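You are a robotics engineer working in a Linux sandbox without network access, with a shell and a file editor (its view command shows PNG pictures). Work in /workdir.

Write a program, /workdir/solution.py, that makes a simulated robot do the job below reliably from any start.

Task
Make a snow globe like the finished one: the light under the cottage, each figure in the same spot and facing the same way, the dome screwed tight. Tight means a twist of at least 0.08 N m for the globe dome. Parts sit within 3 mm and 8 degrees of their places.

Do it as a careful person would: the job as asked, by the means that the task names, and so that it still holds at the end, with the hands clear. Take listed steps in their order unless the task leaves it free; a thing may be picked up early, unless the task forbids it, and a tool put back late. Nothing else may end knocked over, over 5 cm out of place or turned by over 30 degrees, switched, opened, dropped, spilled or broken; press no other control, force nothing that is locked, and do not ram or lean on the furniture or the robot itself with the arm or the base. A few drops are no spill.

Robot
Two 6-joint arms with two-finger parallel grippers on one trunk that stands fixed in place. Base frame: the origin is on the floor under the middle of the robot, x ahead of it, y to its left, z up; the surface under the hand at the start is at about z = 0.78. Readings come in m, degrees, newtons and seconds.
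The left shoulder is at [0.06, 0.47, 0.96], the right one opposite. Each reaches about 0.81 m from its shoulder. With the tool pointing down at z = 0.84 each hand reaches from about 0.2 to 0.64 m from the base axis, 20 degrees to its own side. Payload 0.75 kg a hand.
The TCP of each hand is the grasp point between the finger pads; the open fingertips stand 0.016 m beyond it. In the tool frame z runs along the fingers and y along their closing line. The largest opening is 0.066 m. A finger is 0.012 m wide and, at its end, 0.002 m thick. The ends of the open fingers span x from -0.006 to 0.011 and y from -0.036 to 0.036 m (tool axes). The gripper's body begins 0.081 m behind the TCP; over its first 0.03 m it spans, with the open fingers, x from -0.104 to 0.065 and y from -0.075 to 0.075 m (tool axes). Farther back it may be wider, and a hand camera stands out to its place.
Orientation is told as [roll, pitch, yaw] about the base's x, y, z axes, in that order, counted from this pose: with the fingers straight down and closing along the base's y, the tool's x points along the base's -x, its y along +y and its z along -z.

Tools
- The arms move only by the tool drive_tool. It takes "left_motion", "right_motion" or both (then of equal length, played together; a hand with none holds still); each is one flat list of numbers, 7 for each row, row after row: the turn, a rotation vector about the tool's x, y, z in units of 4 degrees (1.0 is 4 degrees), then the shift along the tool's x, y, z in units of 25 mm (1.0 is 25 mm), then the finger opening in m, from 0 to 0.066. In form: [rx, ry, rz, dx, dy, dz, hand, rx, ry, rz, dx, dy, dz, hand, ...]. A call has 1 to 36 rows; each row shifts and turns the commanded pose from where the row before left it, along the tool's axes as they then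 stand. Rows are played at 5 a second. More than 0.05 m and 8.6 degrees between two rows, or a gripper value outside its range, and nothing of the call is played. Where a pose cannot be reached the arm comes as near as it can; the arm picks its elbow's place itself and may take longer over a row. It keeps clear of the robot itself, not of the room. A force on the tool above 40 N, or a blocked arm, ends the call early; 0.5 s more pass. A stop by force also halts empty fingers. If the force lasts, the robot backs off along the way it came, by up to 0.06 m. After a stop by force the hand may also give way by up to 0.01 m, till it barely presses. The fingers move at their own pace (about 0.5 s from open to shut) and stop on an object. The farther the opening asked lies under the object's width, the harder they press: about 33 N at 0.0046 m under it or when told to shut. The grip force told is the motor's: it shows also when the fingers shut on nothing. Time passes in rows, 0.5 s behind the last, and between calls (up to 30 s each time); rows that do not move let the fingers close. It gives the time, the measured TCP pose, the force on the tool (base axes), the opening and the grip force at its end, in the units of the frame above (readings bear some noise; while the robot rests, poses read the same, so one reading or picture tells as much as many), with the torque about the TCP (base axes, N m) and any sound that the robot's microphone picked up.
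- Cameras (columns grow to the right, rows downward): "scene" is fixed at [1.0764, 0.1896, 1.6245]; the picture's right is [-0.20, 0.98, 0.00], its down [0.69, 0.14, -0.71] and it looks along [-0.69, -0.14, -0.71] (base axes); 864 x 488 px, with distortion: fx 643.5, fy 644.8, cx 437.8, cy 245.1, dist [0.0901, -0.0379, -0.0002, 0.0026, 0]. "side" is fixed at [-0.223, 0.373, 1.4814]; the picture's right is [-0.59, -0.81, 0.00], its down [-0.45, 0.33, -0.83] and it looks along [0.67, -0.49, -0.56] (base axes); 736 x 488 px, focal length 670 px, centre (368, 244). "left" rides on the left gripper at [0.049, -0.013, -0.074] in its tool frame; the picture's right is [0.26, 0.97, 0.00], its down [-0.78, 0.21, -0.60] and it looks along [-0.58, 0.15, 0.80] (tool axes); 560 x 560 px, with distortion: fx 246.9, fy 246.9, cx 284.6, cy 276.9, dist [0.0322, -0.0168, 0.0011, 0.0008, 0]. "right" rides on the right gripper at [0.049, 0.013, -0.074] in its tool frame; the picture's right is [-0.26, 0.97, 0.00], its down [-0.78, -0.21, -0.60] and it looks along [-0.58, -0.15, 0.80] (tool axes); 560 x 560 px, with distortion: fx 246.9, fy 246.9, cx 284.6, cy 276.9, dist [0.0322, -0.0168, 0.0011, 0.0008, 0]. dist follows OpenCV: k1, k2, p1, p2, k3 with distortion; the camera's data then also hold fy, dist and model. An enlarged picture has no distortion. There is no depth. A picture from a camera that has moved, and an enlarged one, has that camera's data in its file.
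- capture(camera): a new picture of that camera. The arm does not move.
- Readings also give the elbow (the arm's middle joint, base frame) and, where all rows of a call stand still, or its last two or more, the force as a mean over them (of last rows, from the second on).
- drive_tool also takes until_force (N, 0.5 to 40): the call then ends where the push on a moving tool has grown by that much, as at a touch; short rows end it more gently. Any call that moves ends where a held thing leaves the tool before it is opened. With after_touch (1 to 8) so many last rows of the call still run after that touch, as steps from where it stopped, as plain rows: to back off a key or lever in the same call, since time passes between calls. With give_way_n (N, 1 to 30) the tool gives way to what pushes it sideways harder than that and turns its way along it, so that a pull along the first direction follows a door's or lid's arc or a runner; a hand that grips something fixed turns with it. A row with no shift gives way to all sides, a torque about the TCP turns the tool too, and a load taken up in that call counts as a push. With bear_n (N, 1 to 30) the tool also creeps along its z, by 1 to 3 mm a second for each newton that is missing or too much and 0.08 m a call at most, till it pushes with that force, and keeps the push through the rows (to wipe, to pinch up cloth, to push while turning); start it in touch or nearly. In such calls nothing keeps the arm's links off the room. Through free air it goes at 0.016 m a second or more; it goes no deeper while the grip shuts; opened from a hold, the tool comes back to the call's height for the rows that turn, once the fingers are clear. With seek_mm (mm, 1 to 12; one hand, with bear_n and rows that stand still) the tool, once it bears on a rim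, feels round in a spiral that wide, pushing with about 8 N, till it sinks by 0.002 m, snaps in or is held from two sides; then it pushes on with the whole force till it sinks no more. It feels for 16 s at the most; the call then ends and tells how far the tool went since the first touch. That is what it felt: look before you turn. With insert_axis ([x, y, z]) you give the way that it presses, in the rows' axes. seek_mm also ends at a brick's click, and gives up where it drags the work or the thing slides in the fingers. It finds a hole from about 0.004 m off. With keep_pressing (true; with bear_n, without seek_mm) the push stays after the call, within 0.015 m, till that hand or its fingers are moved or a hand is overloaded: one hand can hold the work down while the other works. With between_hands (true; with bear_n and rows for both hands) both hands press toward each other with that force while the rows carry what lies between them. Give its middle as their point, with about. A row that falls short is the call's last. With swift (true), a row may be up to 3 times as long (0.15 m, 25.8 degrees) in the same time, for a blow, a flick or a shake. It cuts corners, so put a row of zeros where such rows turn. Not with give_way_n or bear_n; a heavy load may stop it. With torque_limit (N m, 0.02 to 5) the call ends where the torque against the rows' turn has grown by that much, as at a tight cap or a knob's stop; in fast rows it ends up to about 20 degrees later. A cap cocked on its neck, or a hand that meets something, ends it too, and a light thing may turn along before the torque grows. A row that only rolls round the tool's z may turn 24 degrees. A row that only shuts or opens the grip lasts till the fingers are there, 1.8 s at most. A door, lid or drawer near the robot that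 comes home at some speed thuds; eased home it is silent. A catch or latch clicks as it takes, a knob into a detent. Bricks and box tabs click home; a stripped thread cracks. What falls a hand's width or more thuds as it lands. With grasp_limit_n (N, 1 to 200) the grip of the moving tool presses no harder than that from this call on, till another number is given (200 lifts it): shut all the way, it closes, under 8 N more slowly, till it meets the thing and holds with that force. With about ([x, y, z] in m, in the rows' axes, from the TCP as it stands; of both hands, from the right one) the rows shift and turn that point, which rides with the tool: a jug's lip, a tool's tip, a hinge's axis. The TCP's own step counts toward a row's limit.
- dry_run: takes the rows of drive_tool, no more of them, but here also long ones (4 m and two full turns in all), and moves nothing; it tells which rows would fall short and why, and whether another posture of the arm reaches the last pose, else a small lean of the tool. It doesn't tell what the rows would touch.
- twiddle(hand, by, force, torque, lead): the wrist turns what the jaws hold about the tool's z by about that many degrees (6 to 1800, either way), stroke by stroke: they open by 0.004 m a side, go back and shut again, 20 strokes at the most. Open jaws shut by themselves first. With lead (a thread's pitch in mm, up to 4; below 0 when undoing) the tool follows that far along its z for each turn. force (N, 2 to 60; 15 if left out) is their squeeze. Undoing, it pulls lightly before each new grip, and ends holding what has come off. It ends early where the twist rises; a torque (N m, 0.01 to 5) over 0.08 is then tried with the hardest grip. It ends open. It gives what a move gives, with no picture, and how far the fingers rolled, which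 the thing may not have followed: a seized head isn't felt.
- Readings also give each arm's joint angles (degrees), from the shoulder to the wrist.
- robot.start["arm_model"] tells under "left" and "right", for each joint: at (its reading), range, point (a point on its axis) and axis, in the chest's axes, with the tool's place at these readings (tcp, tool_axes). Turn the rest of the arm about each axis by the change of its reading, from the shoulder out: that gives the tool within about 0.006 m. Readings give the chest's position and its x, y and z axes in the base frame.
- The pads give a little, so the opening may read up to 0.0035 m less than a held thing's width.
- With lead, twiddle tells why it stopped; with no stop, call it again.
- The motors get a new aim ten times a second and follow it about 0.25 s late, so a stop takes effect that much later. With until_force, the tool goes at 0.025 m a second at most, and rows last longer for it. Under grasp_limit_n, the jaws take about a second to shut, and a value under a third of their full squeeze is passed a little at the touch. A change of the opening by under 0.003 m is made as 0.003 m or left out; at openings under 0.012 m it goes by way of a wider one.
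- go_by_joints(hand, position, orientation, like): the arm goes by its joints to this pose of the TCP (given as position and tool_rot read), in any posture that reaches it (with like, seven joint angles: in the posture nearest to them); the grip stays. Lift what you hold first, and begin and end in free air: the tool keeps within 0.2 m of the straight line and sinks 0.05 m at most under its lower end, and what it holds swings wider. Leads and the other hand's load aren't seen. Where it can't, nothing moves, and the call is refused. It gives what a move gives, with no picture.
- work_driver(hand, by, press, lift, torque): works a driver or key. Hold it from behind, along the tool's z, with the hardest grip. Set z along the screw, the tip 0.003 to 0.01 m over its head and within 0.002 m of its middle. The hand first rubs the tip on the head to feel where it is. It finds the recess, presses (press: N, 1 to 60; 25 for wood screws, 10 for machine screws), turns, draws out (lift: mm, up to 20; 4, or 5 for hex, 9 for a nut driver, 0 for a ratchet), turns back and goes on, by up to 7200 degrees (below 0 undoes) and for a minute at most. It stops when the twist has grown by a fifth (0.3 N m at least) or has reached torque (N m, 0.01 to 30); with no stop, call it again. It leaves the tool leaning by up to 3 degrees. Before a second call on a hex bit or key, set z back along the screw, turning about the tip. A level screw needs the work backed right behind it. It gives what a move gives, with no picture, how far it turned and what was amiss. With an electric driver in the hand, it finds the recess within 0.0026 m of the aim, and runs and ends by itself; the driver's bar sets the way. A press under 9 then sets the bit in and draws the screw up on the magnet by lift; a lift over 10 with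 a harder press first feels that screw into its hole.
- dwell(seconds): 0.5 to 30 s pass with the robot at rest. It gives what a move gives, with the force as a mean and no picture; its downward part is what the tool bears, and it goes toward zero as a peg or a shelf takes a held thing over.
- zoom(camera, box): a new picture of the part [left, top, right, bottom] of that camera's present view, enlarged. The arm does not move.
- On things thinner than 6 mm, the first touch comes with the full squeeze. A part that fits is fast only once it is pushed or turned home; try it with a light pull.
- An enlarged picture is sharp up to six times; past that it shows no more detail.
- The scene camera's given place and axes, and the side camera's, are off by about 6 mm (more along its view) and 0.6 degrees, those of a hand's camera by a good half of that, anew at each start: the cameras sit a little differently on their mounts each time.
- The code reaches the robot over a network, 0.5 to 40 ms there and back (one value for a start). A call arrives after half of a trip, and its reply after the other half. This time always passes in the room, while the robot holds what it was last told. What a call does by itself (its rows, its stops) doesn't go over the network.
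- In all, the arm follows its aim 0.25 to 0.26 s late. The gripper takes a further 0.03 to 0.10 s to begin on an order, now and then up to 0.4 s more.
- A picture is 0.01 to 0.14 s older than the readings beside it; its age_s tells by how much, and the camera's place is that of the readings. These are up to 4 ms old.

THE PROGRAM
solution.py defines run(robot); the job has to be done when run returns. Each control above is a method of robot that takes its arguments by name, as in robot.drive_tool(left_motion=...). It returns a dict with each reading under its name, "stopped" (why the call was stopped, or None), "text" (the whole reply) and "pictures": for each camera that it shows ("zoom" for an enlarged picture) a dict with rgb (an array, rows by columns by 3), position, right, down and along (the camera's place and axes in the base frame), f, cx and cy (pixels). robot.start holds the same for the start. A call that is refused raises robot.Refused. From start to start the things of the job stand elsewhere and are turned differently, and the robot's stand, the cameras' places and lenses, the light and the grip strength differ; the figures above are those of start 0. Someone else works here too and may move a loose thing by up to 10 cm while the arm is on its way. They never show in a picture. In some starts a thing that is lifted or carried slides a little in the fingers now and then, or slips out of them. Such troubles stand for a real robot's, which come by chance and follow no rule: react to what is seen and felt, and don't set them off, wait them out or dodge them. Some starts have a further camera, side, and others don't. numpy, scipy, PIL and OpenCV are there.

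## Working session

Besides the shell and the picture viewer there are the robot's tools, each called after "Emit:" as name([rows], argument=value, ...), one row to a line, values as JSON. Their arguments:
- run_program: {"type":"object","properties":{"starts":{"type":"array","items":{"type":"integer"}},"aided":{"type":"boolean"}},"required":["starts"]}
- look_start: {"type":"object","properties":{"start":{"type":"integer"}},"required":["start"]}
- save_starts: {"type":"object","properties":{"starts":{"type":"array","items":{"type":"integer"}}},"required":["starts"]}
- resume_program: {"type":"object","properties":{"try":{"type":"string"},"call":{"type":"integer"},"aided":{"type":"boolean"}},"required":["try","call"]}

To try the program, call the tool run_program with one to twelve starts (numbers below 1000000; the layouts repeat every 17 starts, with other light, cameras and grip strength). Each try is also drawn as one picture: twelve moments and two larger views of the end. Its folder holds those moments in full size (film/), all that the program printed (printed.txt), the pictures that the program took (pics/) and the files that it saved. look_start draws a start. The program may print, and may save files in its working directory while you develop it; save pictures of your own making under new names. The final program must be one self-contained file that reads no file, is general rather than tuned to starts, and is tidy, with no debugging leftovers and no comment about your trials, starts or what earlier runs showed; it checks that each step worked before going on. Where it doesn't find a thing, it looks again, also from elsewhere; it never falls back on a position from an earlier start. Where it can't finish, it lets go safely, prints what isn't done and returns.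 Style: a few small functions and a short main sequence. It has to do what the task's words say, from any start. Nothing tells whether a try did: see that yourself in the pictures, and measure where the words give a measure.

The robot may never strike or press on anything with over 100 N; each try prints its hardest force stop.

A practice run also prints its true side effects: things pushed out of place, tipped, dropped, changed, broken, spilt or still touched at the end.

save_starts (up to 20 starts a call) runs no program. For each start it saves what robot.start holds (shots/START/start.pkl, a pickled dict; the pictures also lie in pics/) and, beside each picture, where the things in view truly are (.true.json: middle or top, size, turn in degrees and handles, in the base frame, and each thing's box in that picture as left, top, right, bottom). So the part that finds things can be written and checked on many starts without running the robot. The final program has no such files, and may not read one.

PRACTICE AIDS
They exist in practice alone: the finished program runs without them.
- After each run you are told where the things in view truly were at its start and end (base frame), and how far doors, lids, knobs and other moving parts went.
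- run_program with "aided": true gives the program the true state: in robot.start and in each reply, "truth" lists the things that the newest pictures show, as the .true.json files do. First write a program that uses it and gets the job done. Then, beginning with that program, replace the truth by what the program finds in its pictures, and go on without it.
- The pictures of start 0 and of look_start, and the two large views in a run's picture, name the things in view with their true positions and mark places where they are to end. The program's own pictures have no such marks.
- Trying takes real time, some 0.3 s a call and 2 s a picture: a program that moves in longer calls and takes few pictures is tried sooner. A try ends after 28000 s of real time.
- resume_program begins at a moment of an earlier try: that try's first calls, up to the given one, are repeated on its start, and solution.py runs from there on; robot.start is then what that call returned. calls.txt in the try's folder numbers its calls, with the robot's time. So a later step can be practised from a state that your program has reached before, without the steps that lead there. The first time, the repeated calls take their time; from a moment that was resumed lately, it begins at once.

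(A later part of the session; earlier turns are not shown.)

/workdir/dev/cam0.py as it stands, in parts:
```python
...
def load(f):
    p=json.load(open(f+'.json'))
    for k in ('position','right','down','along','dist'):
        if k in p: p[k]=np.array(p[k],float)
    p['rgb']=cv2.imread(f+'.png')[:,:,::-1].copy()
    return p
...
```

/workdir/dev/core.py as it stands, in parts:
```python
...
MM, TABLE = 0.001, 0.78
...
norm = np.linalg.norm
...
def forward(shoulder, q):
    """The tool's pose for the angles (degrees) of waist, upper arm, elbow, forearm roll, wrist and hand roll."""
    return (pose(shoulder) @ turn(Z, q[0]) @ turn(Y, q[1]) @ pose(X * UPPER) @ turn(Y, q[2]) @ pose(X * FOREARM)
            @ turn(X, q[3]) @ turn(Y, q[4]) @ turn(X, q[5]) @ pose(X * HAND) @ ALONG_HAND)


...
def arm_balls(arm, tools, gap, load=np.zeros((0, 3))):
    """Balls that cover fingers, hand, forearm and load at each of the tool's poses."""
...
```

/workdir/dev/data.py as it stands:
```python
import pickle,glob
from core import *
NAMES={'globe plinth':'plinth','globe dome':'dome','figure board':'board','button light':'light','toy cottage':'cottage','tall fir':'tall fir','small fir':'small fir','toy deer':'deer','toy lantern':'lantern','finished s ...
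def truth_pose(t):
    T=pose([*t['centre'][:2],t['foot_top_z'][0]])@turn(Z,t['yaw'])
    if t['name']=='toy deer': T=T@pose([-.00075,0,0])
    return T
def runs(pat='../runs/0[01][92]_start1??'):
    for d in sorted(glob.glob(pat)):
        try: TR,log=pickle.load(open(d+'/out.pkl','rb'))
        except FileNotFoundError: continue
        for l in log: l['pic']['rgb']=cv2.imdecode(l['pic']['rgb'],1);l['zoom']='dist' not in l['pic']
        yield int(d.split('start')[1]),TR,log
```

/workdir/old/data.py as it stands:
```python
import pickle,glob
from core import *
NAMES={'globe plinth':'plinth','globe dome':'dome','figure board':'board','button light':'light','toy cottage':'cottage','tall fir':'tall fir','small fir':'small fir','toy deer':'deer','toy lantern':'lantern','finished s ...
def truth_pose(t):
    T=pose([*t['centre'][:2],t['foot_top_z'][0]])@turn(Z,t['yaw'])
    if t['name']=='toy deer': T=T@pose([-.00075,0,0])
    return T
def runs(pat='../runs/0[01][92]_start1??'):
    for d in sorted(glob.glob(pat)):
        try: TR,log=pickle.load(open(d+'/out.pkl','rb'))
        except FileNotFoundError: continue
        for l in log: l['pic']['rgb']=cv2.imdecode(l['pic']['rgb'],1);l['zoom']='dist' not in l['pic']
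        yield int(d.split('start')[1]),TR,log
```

View /workdir/dev/m1.png

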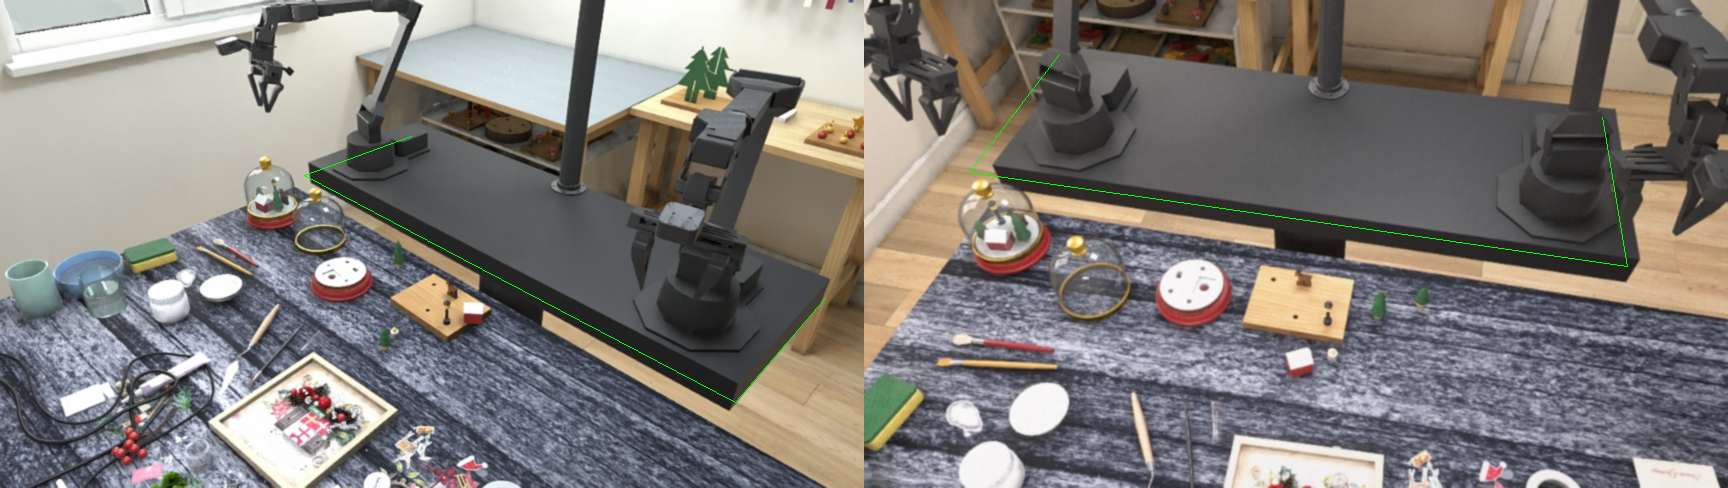

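```bash
cd /workdir/dev; cat > t68.py <<'E'
from data import *
import types
EDGE=np.array([.126,0,-.127]);out=[]
arm=types.SimpleNamespace(shoulder=np.zeros(3))
def gap(T):
    b,r=arm_balls(arm,T[None],.03);d=(norm((b-EDGE)[...,::2].clip(0),axis=-1)-r)[0]/MM;return d.min(),int(d.argmin())
for f in sorted(glob.glob('../runs/*/dump.pkl'))[-60:]:
    try: lags=pickle.load(open(f,'rb'))[1]
    except Exception: continue
    g=[(*gap(forward(arm.shoulder,l[2])),i) for i,l in enumerate(lags)]
    if g and min(g)[0]<45: print(f[8:22],[(round(a),b,i) for a,b,i in g if a<45][:24])
E
python3 t68.py; grep -l "!!.*reach" ../runs/*/log.txt
```

```text
044_start215/d [(16, 87, 5), (8, 87, 6), (8, 87, 7), (8, 87, 8), (26, 81, 9), (36, 33, 378), (33, 33, 379), (15, 33, 380)]
045_start213/d [(42, 25, 14), (42, 25, 29), (45, 25, 87), (38, 29, 184)]
045_start214/d [(42, 25, 25), (40, 25, 26), (37, 25, 27), (35, 25, 28), (33, 25, 29), (42, 25, 30), (38, 25, 31), (42, 25, 32), (39, 25, 33), (42, 25, 36), (36, 25, 37), (40, 25, 38), (37, 25, 39), (33, 25, 40), (42, 25, 41), (43, 25, 42), (41, 25, 43), (39, 25, 44), (36, 25, 45), (40, 25, 46), (37, 25, 47), (34, 25, 48), (41, 25, 49), (37, 25, 50)]
045_start215/d [(17, 87, 5), (10, 87, 6), (26, 81, 7), (23, 33, 69), (21, 33, 70), (17, 33, 71), (8, 33, 72), (45, 33, 79), (32, 33, 80), (35, 33, 133), (31, 33, 134), (14, 33, 135), (45, 33, 136)]
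046_start216/d [(42, 25, 76), (41, 25, 77), (33, 4, 91), (34, 4, 92), (19, 4, 93), (19, 4, 94), (19, 4, 95), (19, 4, 96)]
046_start217/d [(26, 29, 42), (25, 29, 43), (16, 29, 44), (14, 29, 45), (16, 29, 46), (16, 29, 47)]
047_start219/d [(36, 29, 6), (38, 29, 7), (24, 29, 8), (24, 29, 9), (25, 29, 10), (25, 29, 11), (39, 0, 48), (41, 0, 49), (42, 0, 50), (42, 0, 51), (17, 0, 65), (17, 0, 66), (2, 0, 67), (2, 0, 68), (3, 0, 69), (3, 0, 70), (32, 0, 71), (41, 33, 73), (-19, 25, 74), (-19, 26, 75), (-19, 26, 76), (-19, 25, 77), (1, 33, 78), (44, 29, 162)]
047_start220/d [(9, 4, 33), (9, 4, 34), (-6, 4, 35), (-6, 4, 36), (20, 4, 37), (38, 0, 64), (-10, 29, 74), (-19, 29, 75), (-18, 29, 76), (-19, 29, 77), (-19, 29, 78), (5, 33, 79), (5, 0, 83), (5, 0, 84), (5, 0, 85), (-5, 0, 86), (-7, 0, 87), (37, 2, 88)]
047_start222/d [(45, 25, 7), (42, 25, 101), (32, 25, 102)]
049_start226/d [(44, 25, 8)]
049_start228/d [(45, 29, 168), (33, 29, 169), (31, 29, 170), (31, 29, 171)]
049_start233/d [(30, 4, 93)]
050_start226/d [(42, 25, 7), (44, 25, 8), (43, 25, 9), (44, 25, 10)]
050_start241/d [(38, 33, 39), (40, 33, 40), (34, 33, 41), (26, 33, 42)]
051_start227/d [(44, 33, 6), (35, 33, 8), (17, 75, 27), (15, 69, 28), (13, 81, 29), (9, 81, 30), (12, 81, 31), (33, 45, 32), (26, 25, 151), (16, 25, 152), (5, 25, 153), (44, 33, 160), (44, 33, 161), (44, 33, 162)]
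052_start231/d [(45, 77, 26), (42, 29, 28), (44, 29, 29), (38, 33, 114)]
054_start229/d [(44, 29, 8)]
054_start234/d [(28, 29, 34), (29, 29, 35), (13, 29, 36), (14, 29, 37), (17, 29, 38), (12, 4, 134), (8, 4, 135), (-1, 4, 136), (35, 4, 137), (30, 25, 144), (29, 25, 145), (28, 25, 146), (27, 25, 147), (39, 0, 152), (36, 0, 153), (39, 0, 154), (39, 0, 155), (39, 0, 156), (39, 0, 157), (35, 0, 158), (31, 0, 159)]
054_start236/d [(32, 29, 6), (36, 29, 7), (24, 29, 8), (11, 29, 45), (12, 29, 46), (-2, 29, 47), (-5, 29, 48), (-3, 29, 49), (-6, 29, 50), (22, 29, 51), (44, 25, 67), (-7, 25, 68), (-7, 25, 69), (-8, 25, 70), (-10, 25, 71), (-6, 25, 72)]
054_start237/d [(9, 4, 28), (7, 4, 29), (-7, 4, 30), (-8, 4, 31), (18, 4, 32), (39, 0, 63), (40, 0, 64), (-9, 33, 73), (-5, 33, 74), (-17, 25, 75), (4, 33, 76), (11, 0, 80), (9, 0, 81), (-2, 0, 82), (-5, 0, 83), (42, 4, 84)]
068_start305/d [(10, 4, 32), (-5, 4, 33), (-5, 4, 34), (21, 4, 35), (42, 29, 50), (44, 29, 52), (39, 0, 65), (40, 0, 66), (8, 0, 75), (10, 0, 76), (-5, 0, 77), (-4, 0, 78), (-3, 0, 79), (36, 0, 80), (37, 29, 83), (36, 29, 84), (0, 29, 85), (-5, 29, 86), (-1, 29, 87), (-1, 29, 88), (-11, 29, 89), (-14, 29, 90), (0, 29, 91), (-6, 29, 92)]
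075_start311/d [(37, 25, 7)]
075_start32/du [(33, 29, 6), (37, 29, 7), (24, 29, 8), (25, 29, 9), (26, 29, 10), (25, 29, 11), (35, 0, 45), (36, 0, 46), (23, 0, 47), (31, 29, 51), (28, 29, 52), (21, 29, 53), (42, 33, 65), (-19, 25, 66), (-19, 25, 67), (-19, 25, 68), (-19, 25, 69), (1, 25, 70), (43, 29, 125), (42, 25, 146), (37, 25, 147), (43, 33, 153), (44, 33, 154), (36, 33, 155)]
075_start33/du [(9, 4, 36), (7, 4, 37), (-9, 4, 38), (-9, 4, 39), (18, 4, 40), (44, 0, 55), (44, 0, 56), (45, 0, 57), (40, 0, 69), (44, 29, 77), (42, 29, 78), (42, 29, 79), (13, 0, 85), (13, 0, 86), (3, 0, 87), (0, 0, 88), (45, 0, 89), (45, 29, 178), (42, 29, 179), (36, 29, 180), (24, 29, 181), (41, 4, 229)]
075_start49/du [(33, 29, 6), (37, 29, 7), (24, 29, 8), (36, 0, 47), (38, 0, 48), (26, 0, 49), (27, 0, 50), (36, 29, 54), (34, 29, 55), (31, 29, 56), (25, 29, 57), (44, 29, 121)]
079_start226/d [(39, 25, 8), (41, 25, 9), (40, 25, 10)]
079_start229/d [(45, 29, 8)]
079_start234/d [(28, 29, 31), (15, 29, 32), (44, 33, 133)]
079_start49/du [(39, 29, 6), (42, 29, 7), (27, 29, 8), (28, 29, 9), (30, 29, 10), (32, 29, 11), (37, 0, 46), (38, 0, 47), (22, 0, 48), (32, 29, 52), (28, 29, 53), (23, 29, 54), (44, 29, 118)]
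081_start318/d [(38, 4, 143), (21, 4, 144)]
095_start3056/ [(41, 25, 165)]
099_start335/d [(34, 4, 92), (19, 4, 93)]
106_start3016/ [(30, 25, 10), (37, 25, 11), (38, 29, 23), (35, 33, 46), (-19, 25, 48), (-19, 25, 49), (35, 33, 60), (44, 33, 61), (-19, 25, 62), (-8, 27, 69), (-5, 26, 70), (-19, 25, 71), (-19, 25, 72), (-19, 25, 73), (0, 25, 74)]
../runs/047_start220/log.txt
../runs/054_start237/log.txt
../runs/068_start305/log.txt
../runs/106_start3016/log.txt
```

```bash
cd /workdir && ls src dev | head -150 && wc -l src/*.py dev/core.py solution.py
```

```text
dev:
__pycache__
brief.sh
build.py
cam0.py
cast.pkl
cock.py
col.pkl
collect.py
core.py
core_old.py
data.py
domes.sh
dv.py
ed.py
emu.py
ex.py
full.py
harness.py
hd.py
judge.py
kin.pkl
lagx.py
lanx.py
last.sh
lib0.py
m1.png
m2.jpg
m2.png
m3.png
mont.py
pecks.sh
peek.py
plot.py
probe.py
res.sh
scenes.py
seg.py
shapes0.py
sol_048.py
sol_055.py
sol_068.py
sol_073.py
sol_080.py
sol_084.py
sol_087.py
sol_089.py
sol_096.py
sol_103.py
sol_aided.py
sv.py
t1.py
t10.py
t11.py
t12.py
t13.py
t14.py
t15.py
t16.py
t17.py
t18.py
t19.py
t2.py
t20.py
t21.py
t22.py
t23.py
t24.py
t25.py
t25b.py
t26.py
t27.py
t28.py
t29.py
t3.py
t30.py
t31.py
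t31b.py
t31c.py
t32.py
t32b.py
t33.py
t34.py
t35.py
t36.py
t37.py
t38.py
t39.py
t4.py
t40.py
t41.py
t42.py
t43.py
t44.py
t45.py
t46.py
t47.py
t48.py
t49.py
t5.py
t50.py
t51.py
t52.py
t53.py
t54.py
t55.py
t6.py
t60.py
t61.py
t62.py
t63.pkl
t63.py
t64.npy
t64.py
t65.py
t66.py
t67.py
t68.py
t7.py
t8.py
t9.py
trip.pkl
truth.txt
undo.py
v.png
x1.py
x2.py

src:
a_geom.py
b_view.py
c_kin.py
d_arm.py
e_plan.py
f_bench.py
g_skills.py
h_main.py
   194 src/a_geom.py
   225 src/b_view.py
    34 src/c_kin.py
   168 src/d_arm.py
   181 src/e_plan.py
   281 src/f_bench.py
   364 src/g_skills.py
    87 src/h_main.py
  1534 dev/core.py
  1483 solution.py
  4551 total
```

```bash
cd /workdir && cat dev/core.py | sed -n 1,520p
```

```text
"""Assemble a snow globe: find the parts by fitting their outlines to pictures, seat them one by one
under the hand's camera, and screw the dome tight."""

import collections
import itertools
import operator

import cv2
import numpy as np
from scipy.spatial import ConvexHull
from scipy.spatial.transform import Rotation

MM, TABLE = 0.001, 0.78
X, Y, Z = np.eye(3)
inv = np.linalg.inv
norm = np.linalg.norm
first = operator.itemgetter(0)


# ---------------------------------------------------------------- poses (4 x 4 matrices)

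def pose(p=(0, 0, 0), R=np.eye(3)):
    T = np.eye(4)
    T[:3, :3], T[:3, 3] = R, p
    return T


def turn(axis, degrees):
    return pose(R=cv2.Rodrigues(np.radians(degrees) * np.asarray(axis, float))[0])


def raised(T, height):
    return pose(height * Z) @ T


def rotvec(T):
    return Rotation.from_matrix(T[:3, :3]).as_rotvec()


def place(T, points):
    return points @ T[:3, :3].T + T[:3, 3]


def unit(v):
    return v / (norm(v, axis=-1, keepdims=True) + 1e-12)


def nudged(T, step):
    """T shifted by step[:3] and turned about its own origin by step[3:], in outer axes."""
    return pose(T[:3, 3] + step[:3], cv2.Rodrigues(np.array(step[3:], float))[0] @ T[:3, :3])


def step_to(A, B):
    return np.r_[B[:3, 3] - A[:3, 3], rotvec(B @ inv(A))]


def angle(a, b):
    return np.degrees(np.arccos(np.clip(unit(a) @ unit(b), -1, 1)))


def heading(v):
    return np.degrees(np.arctan2(v[1], v[0]))


# ---------------------------------------------------------------- shapes

class Shape:
    """A body made of convex pieces (colour, corners in mm), with points along its edges."""

    def __init__(self, *pieces, spacing=0.8):
        self.pieces, self.planes, rows = pieces, [], []
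        for k, (_, corners) in enumerate(pieces):
            hull = ConvexHull(np.array(corners, float) * MM)
            faces = hull.equations
            self.planes.append(faces[np.unique(faces.round(5), axis=0, return_index=True)[1]])
            for i, c in itertools.product(range(len(faces)), range(3)):
                j = hull.neighbors[i, c]
                if j > i and faces[i, :3] @ faces[j, :3] < 0.99999:
                    a, b = hull.points[np.delete(hull.simplices[i], c)]
                    n = max(1, round(norm(b - a) / (spacing * MM)))
                    rows += [[*(a + (b - a) * (s + 0.5) / n), *unit(b - a), *faces[i, :3], *faces[j, :3], k]
                             for s in range(n)]
        rows = np.array(rows)
        colours = np.array([colour for colour, _ in pieces])[rows[:, 12].astype(int)]
        seam = np.zeros(len(rows), bool)
        for (colour, _), planes in zip(pieces, self.planes):
            for one, other in (rows[:, 6:9], rows[:, 9:12]), (rows[:, 9:12], rows[:, 6:9]):
                seam |= (colours == colour) & (depth(planes, rows[:, :3] + (0.4 * one - 0.1 * other) * MM) < 0)
        self.points, self.along, self.left, self.right = np.split(rows[~seam, :12], 4, axis=1)
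        self.colours = colours[~seam]
        self.corners = np.vstack([corners for _, corners in pieces]) * MM
        self.middle = (self.corners.min(0) + self.corners.max(0)) / 2
        self.radius = norm(self.corners - self.middle, axis=1).max()

    def hides(self, eye, points):
        """Which of the points (own frame) cannot be seen from the eye."""
        hidden = np.zeros(len(points), bool)
        for planes in self.planes:
            start = planes[:, :3] @ eye[:, None] + planes[:, 3:] + 0.03 * MM
            rate = planes[:, :3] @ (points - eye).T
            at = -start / np.where(abs(rate) < 1e-12, 1e-12, rate)
            hidden |= np.where(rate < 0, at, 0).max(0) < np.where(rate >= 0, at, 1).min(0).clip(max=1)
        return hidden

    def outline(self, T, eye, others=()):
        """The visible edges at pose T: points, outward and lengthwise directions, colours, and which are creases."""
        own_eye = place(inv(T), eye)
        ray = self.points - own_eye
        a, b = (ray * self.left).sum(1), (ray * self.right).sum(1)
        crease = (a < 0) & (b < 0) & ((self.left * self.right).sum(1) < 0.75)
        keep = np.flatnonzero((a * b < 0) | crease)
        keep = keep[~self.hides(own_eye, self.points[keep])]
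        for shape, U in others:
            keep = keep[~shape.hides(place(inv(U), eye), place(inv(U) @ T, self.points[keep]))]
        out = unit(np.cross(self.along[keep], ray[keep]))
        out *= np.sign((out * (self.left + self.right)[keep]).sum(1) + 1e-9)[:, None]
        return (place(T, self.points[keep]), out @ T[:3, :3].T, self.along[keep] @ T[:3, :3].T,
                self.colours[keep], crease[keep])


def depth(planes, points):
    """Roughly how far the points lie outside a convex piece (below 0: inside)."""
    return (points @ planes[:, :3].T + planes[:, 3]).max(-1)


def lathe(*rings, at=(0, 0), sides=36):
    a = np.linspace(0, 2 * np.pi, sides, endpoint=False)
    return np.vstack([np.c_[at[0] + r * np.cos(a), at[1] + r * np.sin(a), z + 0 * a] for r, z in rings])


def hoop(inner, outer, height, sides=48):
    corners = lathe((inner, 0), (inner, height), (outer, 0), (outer, height), sides=sides).reshape(4, sides, 3)
    return [corners[:, [k - 1, k]].reshape(-1, 3) for k in range(sides)]


def box(xs, ys, zs):
    return np.array(list(itertools.product(xs, ys, zs)))


def slab(half, *xz):
    return np.array([(x, y, z) for x, z in xz for y in (-half, half)])


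def fir(*tiers):
    return Shape(("tan", lathe((3.2, 0), (4, 0.8), (4, 9.5))), ("tan", lathe((8, 9.5), (8, 19.5))),
                 *[("green", lathe((r, z), (r, z + 3), (top_r, top_z))) for r, z, top_r, top_z in tiers])


FINGER = np.array([[16, 0, 9.3, 0, 1.85], [-25, -14.5, 17.7, 3.9, 19.3], [-75, -22, 34, 3, 32]])  # z, x span, y span


def fingers(gap, stages=2):
    """The two fingers in the tool's frame; with one stage, only their well-known outer ends."""
    cuts = [[box((a, b), side * (gap / MM / 2 + np.array([c, d])), [z]) for z, a, b, c, d in FINGER] for side in (-1, 1)]
    return Shape(*[("black", np.vstack(cut[k:k + 2])) for cut in cuts for k in range(stages)], spacing=stages ** 4)


DEER_SIDE = [
    [(-11.4, 13.3), (-8.4, 13.3), (-7.7, 24.3), (-10.5, 24.3)], [(-6.4, 13.3), (-3.6, 13.3), (-4.1, 24.3), (-6.7, 24.3)],
    [(1.2, 13.3), (4.1, 13.3), (4.3, 24.3), (1.6, 24.3)], [(6.5, 13.3), (9.3, 13.3), (8.3, 24.3), (5.5, 24.3)],
    [(-10.5, 24.1), (8.3, 24.3), (9.5, 28.8), (8.8, 31.1), (4.6, 33.2), (-7.7, 32.8), (-10.7, 30.3), (-11.3, 27.8)],
    [(4.6, 33.2), (7.3, 39.6), (10.3, 40), (10.7, 35.6), (8.8, 31.1)],
    [(10.3, 40), (14.7, 38.8), (15.5, 36.9), (14.2, 35.1), (10.7, 35.6)],
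    [(3.8, 46.5), (4.9, 47.1), (8.7, 40.8), (7.3, 39.6)], [(11.1, 46.6), (12.3, 46.1), (10.3, 40), (8.7, 40.8)],
    [(-14, 32.7), (-13, 33.9), (-9.4, 31.8), (-11, 29.8)]]
SHAPES = {
    "light": Shape(("pale", lathe((7.2, 0), (8, 0.8), (8, 16))), ("yellow", lathe((4, 16), (4, 21), (2, 24)))),
    "cottage": Shape(("red", box((-18, 18), (-14, 14), (0, 26))),
                     ("white", np.vstack([box((-19, 19), (-16, 16), (26, 26.4)), box((-19, 19), [0], [41])]))),
    "tall fir": fir((12.9, 19.5, 7.05, 38.17), (10.57, 38.17, 4.56, 56.83), (7.69, 56.83, 0.7, 75.5)),
    "small fir": fir((10.91, 19.5, 5.95, 30.83), (8.93, 30.83, 3.87, 42.17), (6.55, 42.17, 0.6, 53.5)),
    "lantern": Shape(("black", lathe((3.2, 0), (4, 0.8), (4, 9.5))), ("black", lathe((7, 9.5), (7, 17.5), (3, 20.5))),
                     ("black", lathe((3, 20.5), (3, 48.5))), ("yellow", lathe((6, 48.5), (6, 57.5))),
                     ("black", lathe((7, 57.5), (7, 59.5), (1, 65.5)))),
    "deer": Shape(("brown", box((-7, 7), (-4, 4), (0, 9.5))), ("brown", box((-13, 13), (-4, 4), (9.5, 13.4))),
                  *[("brown", slab(4, *corners)) for corners in DEER_SIDE]),
    "board": Shape(("wood", box((-85, 85), (-62.5, 62.5), (15.8, 16))),
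                   ("brown", box((-84.8, 84.8), (-62.3, 62.3), (0, 15.9))), spacing=3),
    "dome": Shape(*[("gold", arc) for arc in hoop(55.6, 60, 11.2)],
                  ("gold", lathe((13.1, 123.4), (13.1, 137.3), (7, 141), sides=108)), spacing=3.5),
    "plinth": Shape(("red", lathe((66, 0), (66, 5), sides=72)), ("red", lathe((63, 5), (63, 10), (61, 25), sides=72)),
                    ("white", lathe((54.05, 35.9), (54.05, 36), sides=72)),
                    *[("hole", lathe((4.25, 36), (4.25, 36.02), at=at, sides=24)) for at in ((-36, 8), (36, 8), (22, -30))],
                    ("hole", box((-21.25, -6.75), (-32.25, -23.75), (36, 36.02))),
                    ("white", box((-18.4, 18.4), (7.6, 36.4), (36, 36.02))), spacing=1.5),
}
SEATS = {  # where each part's foot belongs in the plinth's frame, as in the finished globe
    "light": (0, 22, 25), "cottage": (0, 22, 32), "tall fir": (-36, 8, 26.5), "small fir": (36, 8, 26.5),
    "deer": (-14, -28, 26.5), "lantern": (22, -30, 26.5), "dome": (0, 0, 25)}
RIMS = {"light": 7, "cottage": 4, "dome": 11}      # how deep each goes into the plinth (mm); pegs go 9.5 mm deep
THREAD, PITCH = 6.5 * MM, 4 * MM                   # how high above its seat the loose dome rests, and its way in one turn
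SHAPES["sample"] = Shape(*SHAPES["plinth"].pieces[:2], ("gold", lathe((60, 25), (60, 36.2), sides=48)),
                         ("white", lathe((54, 36.2), (54, 36.3))),
                         ("gold", SHAPES["dome"].pieces[-1][1][::3] + 25 * Z), spacing=2)


# ---------------------------------------------------------------- pictures and pose fitting

TINTS = {  # ln(red / green), ln(blue / green), how far each may be off, and the range of brightness
    "white": (-0.015, 0.015, 0.08, 0.1, 110, 999), "pale": (0.025, -0.025, 0.11, 0.14, 40, 999),
    "black": (0.04, -0.03, 0.18, 0.2, 1, 110), "hole": (0, 0, 9, 9, 1, 170),
    "red": (0.95, -0.03, 0.55, 0.2, 25, 999), "green": (-0.42, -0.33, 0.27, 0.26, 9, 999),
    "yellow": (0.12, -0.72, 0.16, 0.33, 80, 999), "gold": (0.15, -0.6, 0.16, 0.35, 45, 999),
    "tan": (0.13, -0.26, 0.12, 0.15, 45, 999), "pane": (0.1, -0.56, 0.18, 0.42, 60, 999),
    "brown": (0.3, -0.32, 0.26, 0.33, 9, 175), "wood": (0.2, -0.34, 0.12, 0.2, 55, 999)}

MAST = np.array([-0.2, 0])


class View:
    """One picture with its camera, whose pose is `frame` and whose colour cast is `cast`."""

    def __init__(self, picture, cast=(1, 1, 1)):
        self.rgb = cv2.GaussianBlur(np.asarray(picture["rgb"], np.float32), (0, 0), 0.7)
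        balanced, glare = self.rgb / np.float32(cast), self.rgb > 248       # values at the camera's limit may truly be higher
        self.logs = np.log(np.where(glare, balanced.max(2, keepdims=True), balanced) + 8).transpose(2, 0, 1)
        self.red_glare = glare[..., 0] & ~glare[..., 2]
        self.frame = pose(picture["position"], np.c_[picture["right"], picture["down"], picture["along"]])
        self.f = np.array([picture["f"], picture.get("fy", picture["f"])])
        self.centre = np.array([picture["cx"], picture["cy"]])
        self.k1, self.k2 = picture.get("dist", (0, 0))[:2]
        self.size = np.array(self.rgb.shape[1::-1])
        self.tints = {}

    @property
    def eye(self):
        return self.frame[:3, 3]

    def pixels(self, points):
        x, y, z = np.tensordot(self.frame[:3, :3], points - self.eye, (0, -1))
        z = z.clip(0.005)
        r = ((x * x + y * y) / (z * z)).clip(max=3)
        scale = (1 + self.k1 * r + self.k2 * r * r) / z
        return np.stack([self.centre[0] + self.f[0] * scale * x, self.centre[1] + self.f[1] * scale * y], -1)

    def pixel_size(self, point):
        return max((point - self.eye) @ self.frame[:3, 2], 0.02) / self.f[0]

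    def shows(self, points, margin=2):
        """Which of the points lie in the picture, and not behind the robot's mast."""
        uv, ways, to_mast = self.pixels(points), unit((points - self.eye)[..., :2]), MAST - self.eye[:2]
        hidden = (to_mast[0] > 0) & (abs(ways @ [to_mast[1], -to_mast[0]]) < 0.034)
        return ((uv > margin) & (uv < self.size - 1 - margin)).all(-1) & ~hidden

    def sample(self, image, points, border=cv2.BORDER_CONSTANT):
        """The image's values at a two-dimensional array of points in space."""
        uv = self.pixels(points).astype(np.float32) - 0.5
        return cv2.remap(image, uv[..., 0], uv[..., 1], cv2.INTER_LINEAR, borderMode=border)

    def colours(self, points):
        """The colours at a list of points, each as a multiple of its green."""
        rgb = self.sample(self.rgb, points[None])[0] + 20
        return rgb / rgb[:, 1:2]

    def tint(self, colour):
        """For each pixel: how well it suits the colour (0 to 1), and its own colour on a scale where 1 is a clear step."""
        if colour not in self.tints:
            u, v, du, dv, dark, bright = TINTS[colour]
            r, g, b = self.logs
            r = r + self.red_glare * (g + u - r).clip(0, 0.12)
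            light = self.rgb.max(2) + 1
            miss = ((r - g - u) / du) ** 2 + ((b - g - v) / dv) ** 2
            suits = 1 / (1 + miss ** 3 + (dark / light) ** 8 + (light / bright) ** 8)
            self.tints[colour] = np.dstack([suits, np.sqrt(self.rgb) / 3])
        return self.tints[colour]


def enlarged(robot, camera, view, points, margin):
    """A new picture of the part of the camera's view that holds the points, with a margin (m) round them."""
    uv = view.pixels(points).clip(0, view.size)
    span = np.ptp(uv, axis=0) + 2 * margin / view.pixel_size(points.mean(0))
    half = view.size * np.clip((span / view.size).max(), 1 / 6, 1) / 2
    centre = ((uv.min(0) + uv.max(0)) / 2).clip(half, view.size - half)
    return robot.zoom(camera=camera, box=np.r_[centre - half, centre + half].round().tolist())["pictures"]["zoom"]


def pasted(pictures, size, scale):
    """One picture, enlarged by scale, made of several of the same camera."""
    whole = {key: value * scale if key in ("f", "cx", "cy") else value for key, value in pictures[0].items()}
    canvas = np.zeros((round(size[1] * scale), round(size[0] * scale), 3), np.uint8)
    for part in pictures:
        s = whole["f"] / part["f"]
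        shift = [whole[c] - s * part[c] + (s - 1) / 2 for c in ("cx", "cy")]
        cv2.warpAffine(part["rgb"], np.c_[s * np.eye(2), shift], canvas.shape[1::-1], canvas, borderMode=cv2.BORDER_TRANSPARENT)
    return {**whole, "rgb": canvas}


def grid(reach, step, a=X, b=Y):
    s = np.arange(-round(reach / step), round(reach / step) + 1) * step
    return (s[:, None, None] * a + s[:, None] * b).reshape(-1, 3)


def match(view, shape, poses, shifts, grain, others=()):
    """Of all the poses, each shifted in all the ways, the one whose outline best parts its colours from the rest."""
    best = 0.0, poses[0]
    for T in poses:
        points, out, _, colours, crease = shape.outline(T, view.eye, others)
        score, total, counted = np.zeros(len(shifts)), 0, view.shows(points) & ~crease
        for colour in set(colours[counted]):
            k = np.flatnonzero((colours == colour) & counted)
            weight, k = min(len(k), 40) ** 0.5, k[::len(k) // 40 + 1]
            inner, outer = (view.sample(view.tint(colour), points[k] + s * out[k] + shifts[:, None]) for s in (-grain, grain))
            contrast = np.sqrt((inner - outer) ** 2 @ np.ones(4, np.float32)).clip(max=1)
            score += weight * np.log(0.02 + (inner[..., 0] * (0.2 + 0.8 * contrast)).mean(1))
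            total += weight
        if total and np.exp(score.max() / total) > best[0]:
            best = np.exp(score.max() / total), pose(shifts[score.argmax()]) @ T
    return best


def edge_candidates(view, outline, reach):
    """For each outline point, offsets (m) of the picture's edges across it, and how well each suits."""
    points, out, along, colours, crease = outline
    pixel = view.pixel_size(points.mean(0))
    n = int(np.clip(reach / pixel, 4, 80)) + 3
    offsets = np.arange(-n, n + 1) * pixel
    across = points[:, None] + out[:, None] * offsets[:, None]
    rgb = np.mean([view.sample(view.rgb, across + s * pixel * along[:, None], cv2.BORDER_REPLICATE) for s in (-1.5, 0, 1.5)], 0)
    slope = norm(rgb[:, 2:] - rgb[:, :-2], axis=2) / np.sqrt(rgb[:, 1:-1].mean(2) + 20)
    before, mid, after = slope[:, 1:-3], slope[:, 2:-2], slope[:, 3:-1]
    shift = 0.5 * (before - after) / np.minimum(before - 2 * mid + after, -1e-6)
    sharp = (mid - 0.5 * (slope[:, :-4] + slope[:, 4:])).clip(0) * ((mid > before) & (mid >= after))
    tint = np.zeros(across.shape[:2])
    for colour in set(colours):
        tint[colours == colour] = view.sample(view.tint(colour), across[colours == colour])[..., 0]
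    inner, outer = tint[:, :-6], tint[:, 6:]
    suits = np.where(crease[:, None], np.maximum(inner, outer), inner * (1 - 0.3 * outer))
    return offsets[3:-3] + pixel * shift.clip(-0.5, 0.5), sharp ** 2 / (sharp ** 2 + 0.3 ** 2) * (0.1 + 0.9 * suits), pixel


def refine(view, shape, T, spread, reach=2 * MM, others=(), pivot=None):
    """Fit the shape's pose to the picture's edges. `spread` is how far T may be off (mm x 3, degrees x 3) at the pivot,
    or else at its origin. Gives the pose and the share of its outline that was found."""
    start, share, lever = T, 0.0, np.eye(6)
    lever[:3, 3:] = 0 if pivot is None else np.cross(np.eye(3), pivot - T[:3, 3]).T
    prior = lever.T @ np.diag((np.array(spread) * np.r_[MM, MM, MM, np.radians([1, 1, 1])]) ** -2.0) @ lever
    for width in reach * np.array([1, 0.6, 0.3, 0.12, 0.05]):
        outline = shape.outline(T, view.eye, others)
        outline = [a[view.shows(outline[0])] for a in outline]
        points, out, crease = outline[0], outline[1], outline[4]
        if (~crease).sum() < 12:
            return start, 0.0
        offsets, weight, pixel = edge_candidates(view, outline, 2 * width)
        J = np.c_[out, np.cross(points - T[:3, 3], out)]
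        step, drift = np.zeros(6), step_to(start, T)
        for sigma in np.maximum(width * np.linspace(0.7, 0.35, 6), 0.8 * pixel):
            w = weight * np.exp(-0.5 * ((offsets - (J @ step)[:, None]) / sigma) ** 2)
            w /= (w.sum(1, keepdims=True) + 0.15) * (sigma + 0.1 * MM) ** 2 * len(points) / 100
            step = np.linalg.solve(J.T @ (J * w.sum(1)[:, None]) + prior, J.T @ (w * offsets).sum(1) - prior @ drift)
        T = nudged(T, step)
        near = abs(offsets - (J @ step)[:, None]) < pixel + 0.15 * MM
        share = (weight * near).max(1)[~crease].mean()
    return T, share


def seen(share, through_glass):
    """Whether so much of an outline was found that the thing counts as seen."""
    return share >= (0.17 if through_glass else 0.25)


def support(view, shape, T, others=()):
    """How well the picture bears out a pose: the length of the edges that are found in it, times their share."""
    outline = shape.outline(T, view.eye, others)
    if len(outline[0]) < 3:
        return 0.0
    offsets, weight, pixel = edge_candidates(view, outline, 0)
    lengths = norm(np.cross(outline[2], unit(outline[0] - view.eye)), axis=1)
    return ((weight * (abs(offsets) < pixel + 0.15 * MM)).max(1) @ lengths) ** 2 / lengths.sum()


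# ---------------------------------------------------------------- finding things

Kind = collections.namedtuple("Kind", "colour grain least yaws lying")
KINDS = {  # telling colour, search step, the share that must be seen, yaws to try, and how else it may lie (turns about x and y)
    "sample": Kind("gold", 2.5 * MM, 0.26, [0], []),        # first, so that its parts are not taken for the loose ones
    "plinth": Kind("white", 2.5 * MM, 0.28, range(0, 360, 6), []),
    "dome": Kind("gold", 2.5 * MM, 0.28, [0], []),
    "board": Kind("wood", 3 * MM, 0.42, range(0, 180, 3), []),
    "cottage": Kind("red", 1.5 * MM, 0.5, range(0, 180, 10), [(137.4, 0), (85.6, 0), (0, 87.8)]),
    "tall fir": Kind("green", 1.5 * MM, 0.44, [0], [(0, 97.1)]),
    "small fir": Kind("green", 1.5 * MM, 0.44, [0], [(0, 99.9)]),
    "lantern": Kind("yellow", 1.2 * MM, 0.44, [0], [(0, 90)]),
    "deer": Kind("brown", 1.2 * MM, 0.44, range(0, 360, 10), [(90, 0), (-90, 0)]),
    "light": Kind("yellow", 1.2 * MM, 0.44, [0], [(0, 90)])}


def resting(name, xy, level, lying=(0, 0), yaw=0):
    """The pose of a thing that rests at this level with its middle over xy."""
    T = turn(Z, yaw) @ turn(X, lying[0]) @ turn(Y, lying[1])
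    corners = place(T, SHAPES[name].corners)
    return pose([*(xy - place(T, SHAPES[name].middle)[:2]), level - corners[:, 2].min()]) @ T


def askew(name, T):
    """Whether a thing neither stands nor lies flat, but leans on something or is jammed in a hole."""
    return all(abs(angle(T[:3, 2], Z) - norm(way)) > 6 for way in [(0, 0), *KINDS[name].lying])


def facing(view, T):
    """The cottage's pose, turned so that its window is on the side where it is seen; None if no long wall tells."""
    for U in (T, T @ turn(Z, 180)):
        window = place(U, np.array([7, -14, 14]) * MM + grid(4 * MM, MM, X, Z))
        if unit(window[0] - view.eye) @ U[:3, 1] > 0.22:
            pane, wall = (view.sample(view.tint(colour), window[None])[..., 0].mean() for colour in ("pane", "red"))
            if pane > 0.3 or wall > 0.6:
                return U if pane > 0.3 else U @ turn(Z, 180)
    return None


def faced(name, view, T):
    """A thing's pose, put right if it is the cottage and the view shows it the other way round."""
    U = facing(view, T) if name == "cottage" else None
    return T if U is None else U


def spun(name, T, degrees):
    """The thing's pose turned about the upright through its middle."""
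    middle = place(T, SHAPES[name].middle)
    return pose(middle) @ turn(Z, degrees) @ pose(-middle) @ T


# ---------------------------------------------------------------- arm kinematics

UPPER, FOREARM, HAND, WIDEST = 0.3059, 0.3, 0.2, 0.066
LIMITS = np.array([[-170, -170, 26, -130, 12, -168], [170, -11, 150, 130, 122, 168]])      # well inside the joints' ranges
SPAN = 0.5945                      # the wrist's distance from the shoulder with the elbow a little past its limit
DOWN = np.diag([-1.0, 1, -1, 1])
ALONG_HAND = pose(R=[[0, 0, 1], [0, 1, 0], [-1, 0, 0]])


def forward(shoulder, q):
    """The tool's pose for the angles (degrees) of waist, upper arm, elbow, forearm roll, wrist and hand roll."""
    return (pose(shoulder) @ turn(Z, q[0]) @ turn(Y, q[1]) @ pose(X * UPPER) @ turn(Y, q[2]) @ pose(X * FOREARM)
            @ turn(X, q[3]) @ turn(Y, q[4]) @ turn(X, q[5]) @ pose(X * HAND) @ ALONG_HAND)


def inverse(shoulder, T):
    """The joint angles for one or many tool poses, and the wrist's distance from the shoulder."""
    wrist = T[..., :3, 3] - HAND * T[..., :3, 2] - shoulder
    span = norm(wrist, axis=-1)
    waist = np.arctan2(wrist[..., 1], wrist[..., 0])
    elbow = np.arccos(((span ** 2 - UPPER ** 2 - FOREARM ** 2) / (2 * UPPER * FOREARM)).clip(-1, 1))
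    upper = -np.arcsin(wrist[..., 2] / span) - np.arctan2(FOREARM * np.sin(elbow), UPPER + FOREARM * np.cos(elbow))
    fore = Rotation.from_euler("ZY", np.stack([waist, upper + elbow], -1)).as_matrix()
    W = np.swapaxes(fore, -1, -2) @ T[..., :3, :3] @ ALONG_HAND[:3, :3].T
    q = [waist, upper, elbow, np.arctan2(W[..., 1, 0], -W[..., 2, 0]), np.arccos(W[..., 0, 0].clip(-1, 1)),
         np.arctan2(W[..., 0, 1], W[..., 0, 2])]
    return np.degrees(np.stack(q, -1)), span


def tool_pose(position, yaw, lean=0.0):
    """Fingers down, turned by yaw and leaning forward (away from the camera's side) by lean."""
    return pose(position) @ turn(Z, yaw) @ turn(Y, -lean) @ DOWN


# ---------------------------------------------------------------- one arm

class Trouble(Exception):
    """A step did not work out."""


LAG = np.array([[-0.06, -1.6, -0.7, -0.05, -0.4, -0.06],    # command minus reading of a joint that turns down
                [0.06, 0.6, 0.45, 0.05, 0.25, 0.06]])       # and of one that turns up, in degrees
DOUBT = np.diag([1.0, 0.7, 0.7, 2.5, 2.0, 1.5]) ** 2        # how far the joints' readings may be off
GIVE = np.array([1, 1, 1, 3, 3, 3])                         # how soft the joints are, one against another


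class Arm:
    """Steers one arm by its joints, making up for their friction and for the errors of their readings."""

    def __init__(self, robot, side):
        self.robot, self.side = robot, side
        chest = pose(robot.start["chest position"], np.transpose(robot.start["chest axes"]))
        self.base = place(chest, np.array(robot.start["arm_model"][side]["point"][1]))
        self.forget()
        self.way = np.zeros(6, int)
        self.trim = np.zeros(3)                                 # how far beyond a pose it has to aim
        self.opening = WIDEST
        self.load, self.held = None, None                       # the part in the fingers and its pose in the tool's frame
        self.note(robot.start)
        self.aim = self.read.copy()
        self.lens = View(robot.start["pictures"][side])
        self.mount = inv(self.tool) @ self.lens.frame
        grey = box((0, 3, 6), np.array([-1, 1]) * (self.gap / MM / 2 + 11), range(-36, -15, 2)) * MM    # points on the fingers
        self.cast = np.median(self.lens.colours(place(self.tool, grey)), 0)

    def forget(self):
        """Drop all that calibration has taught."""
        self.shoulder = self.base.copy()                        # where it is in the scene camera's reckoning
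        self.offsets, self.doubt = np.zeros(6), DOUBT.copy()    # true minus read joint angles, and their covariance
        self.camera_shift = np.zeros(3)                         # true minus given place, in tool axes
        self.ready = False

    def note(self, reply):
        R = Rotation.from_euler("xyz", reply[self.side + "_tool_rot"], degrees=True).as_matrix()
        self.read = inverse(self.base, pose(reply[self.side + "_position"], R) @ DOWN)[0]
        self.gap = reply[self.side + "_grip_width"]
        self.reply = reply

    @property
    def joints(self):
        return self.read + self.offsets

    @property
    def tool(self):
        return forward(self.shoulder, self.joints)

    def solve(self, T):
        """The joint angles for a pose, which is drawn in toward the shoulder if it lies too far off."""
        wrist = T[:3, 3] - HAND * T[:3, 2] - self.shoulder
        share = np.sqrt(max(SPAN ** 2 - wrist[2] ** 2, 0.01)) / norm(wrist[:2])
        return inverse(self.shoulder, pose(wrist * [1, 1, 0] * min(share - 1, 0)) @ T)[0]

    def screens(self):
        """What the hand hides from its camera."""
        return [(fingers(self.gap), self.tool)] + ([(SHAPES[self.load], self.tool @ self.held)] if self.load else [])

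    def play(self, aims, pace=1.0, **options):
        """Lead the command through these joint angles; a stop by the robot raises Trouble."""
        rows = []
```

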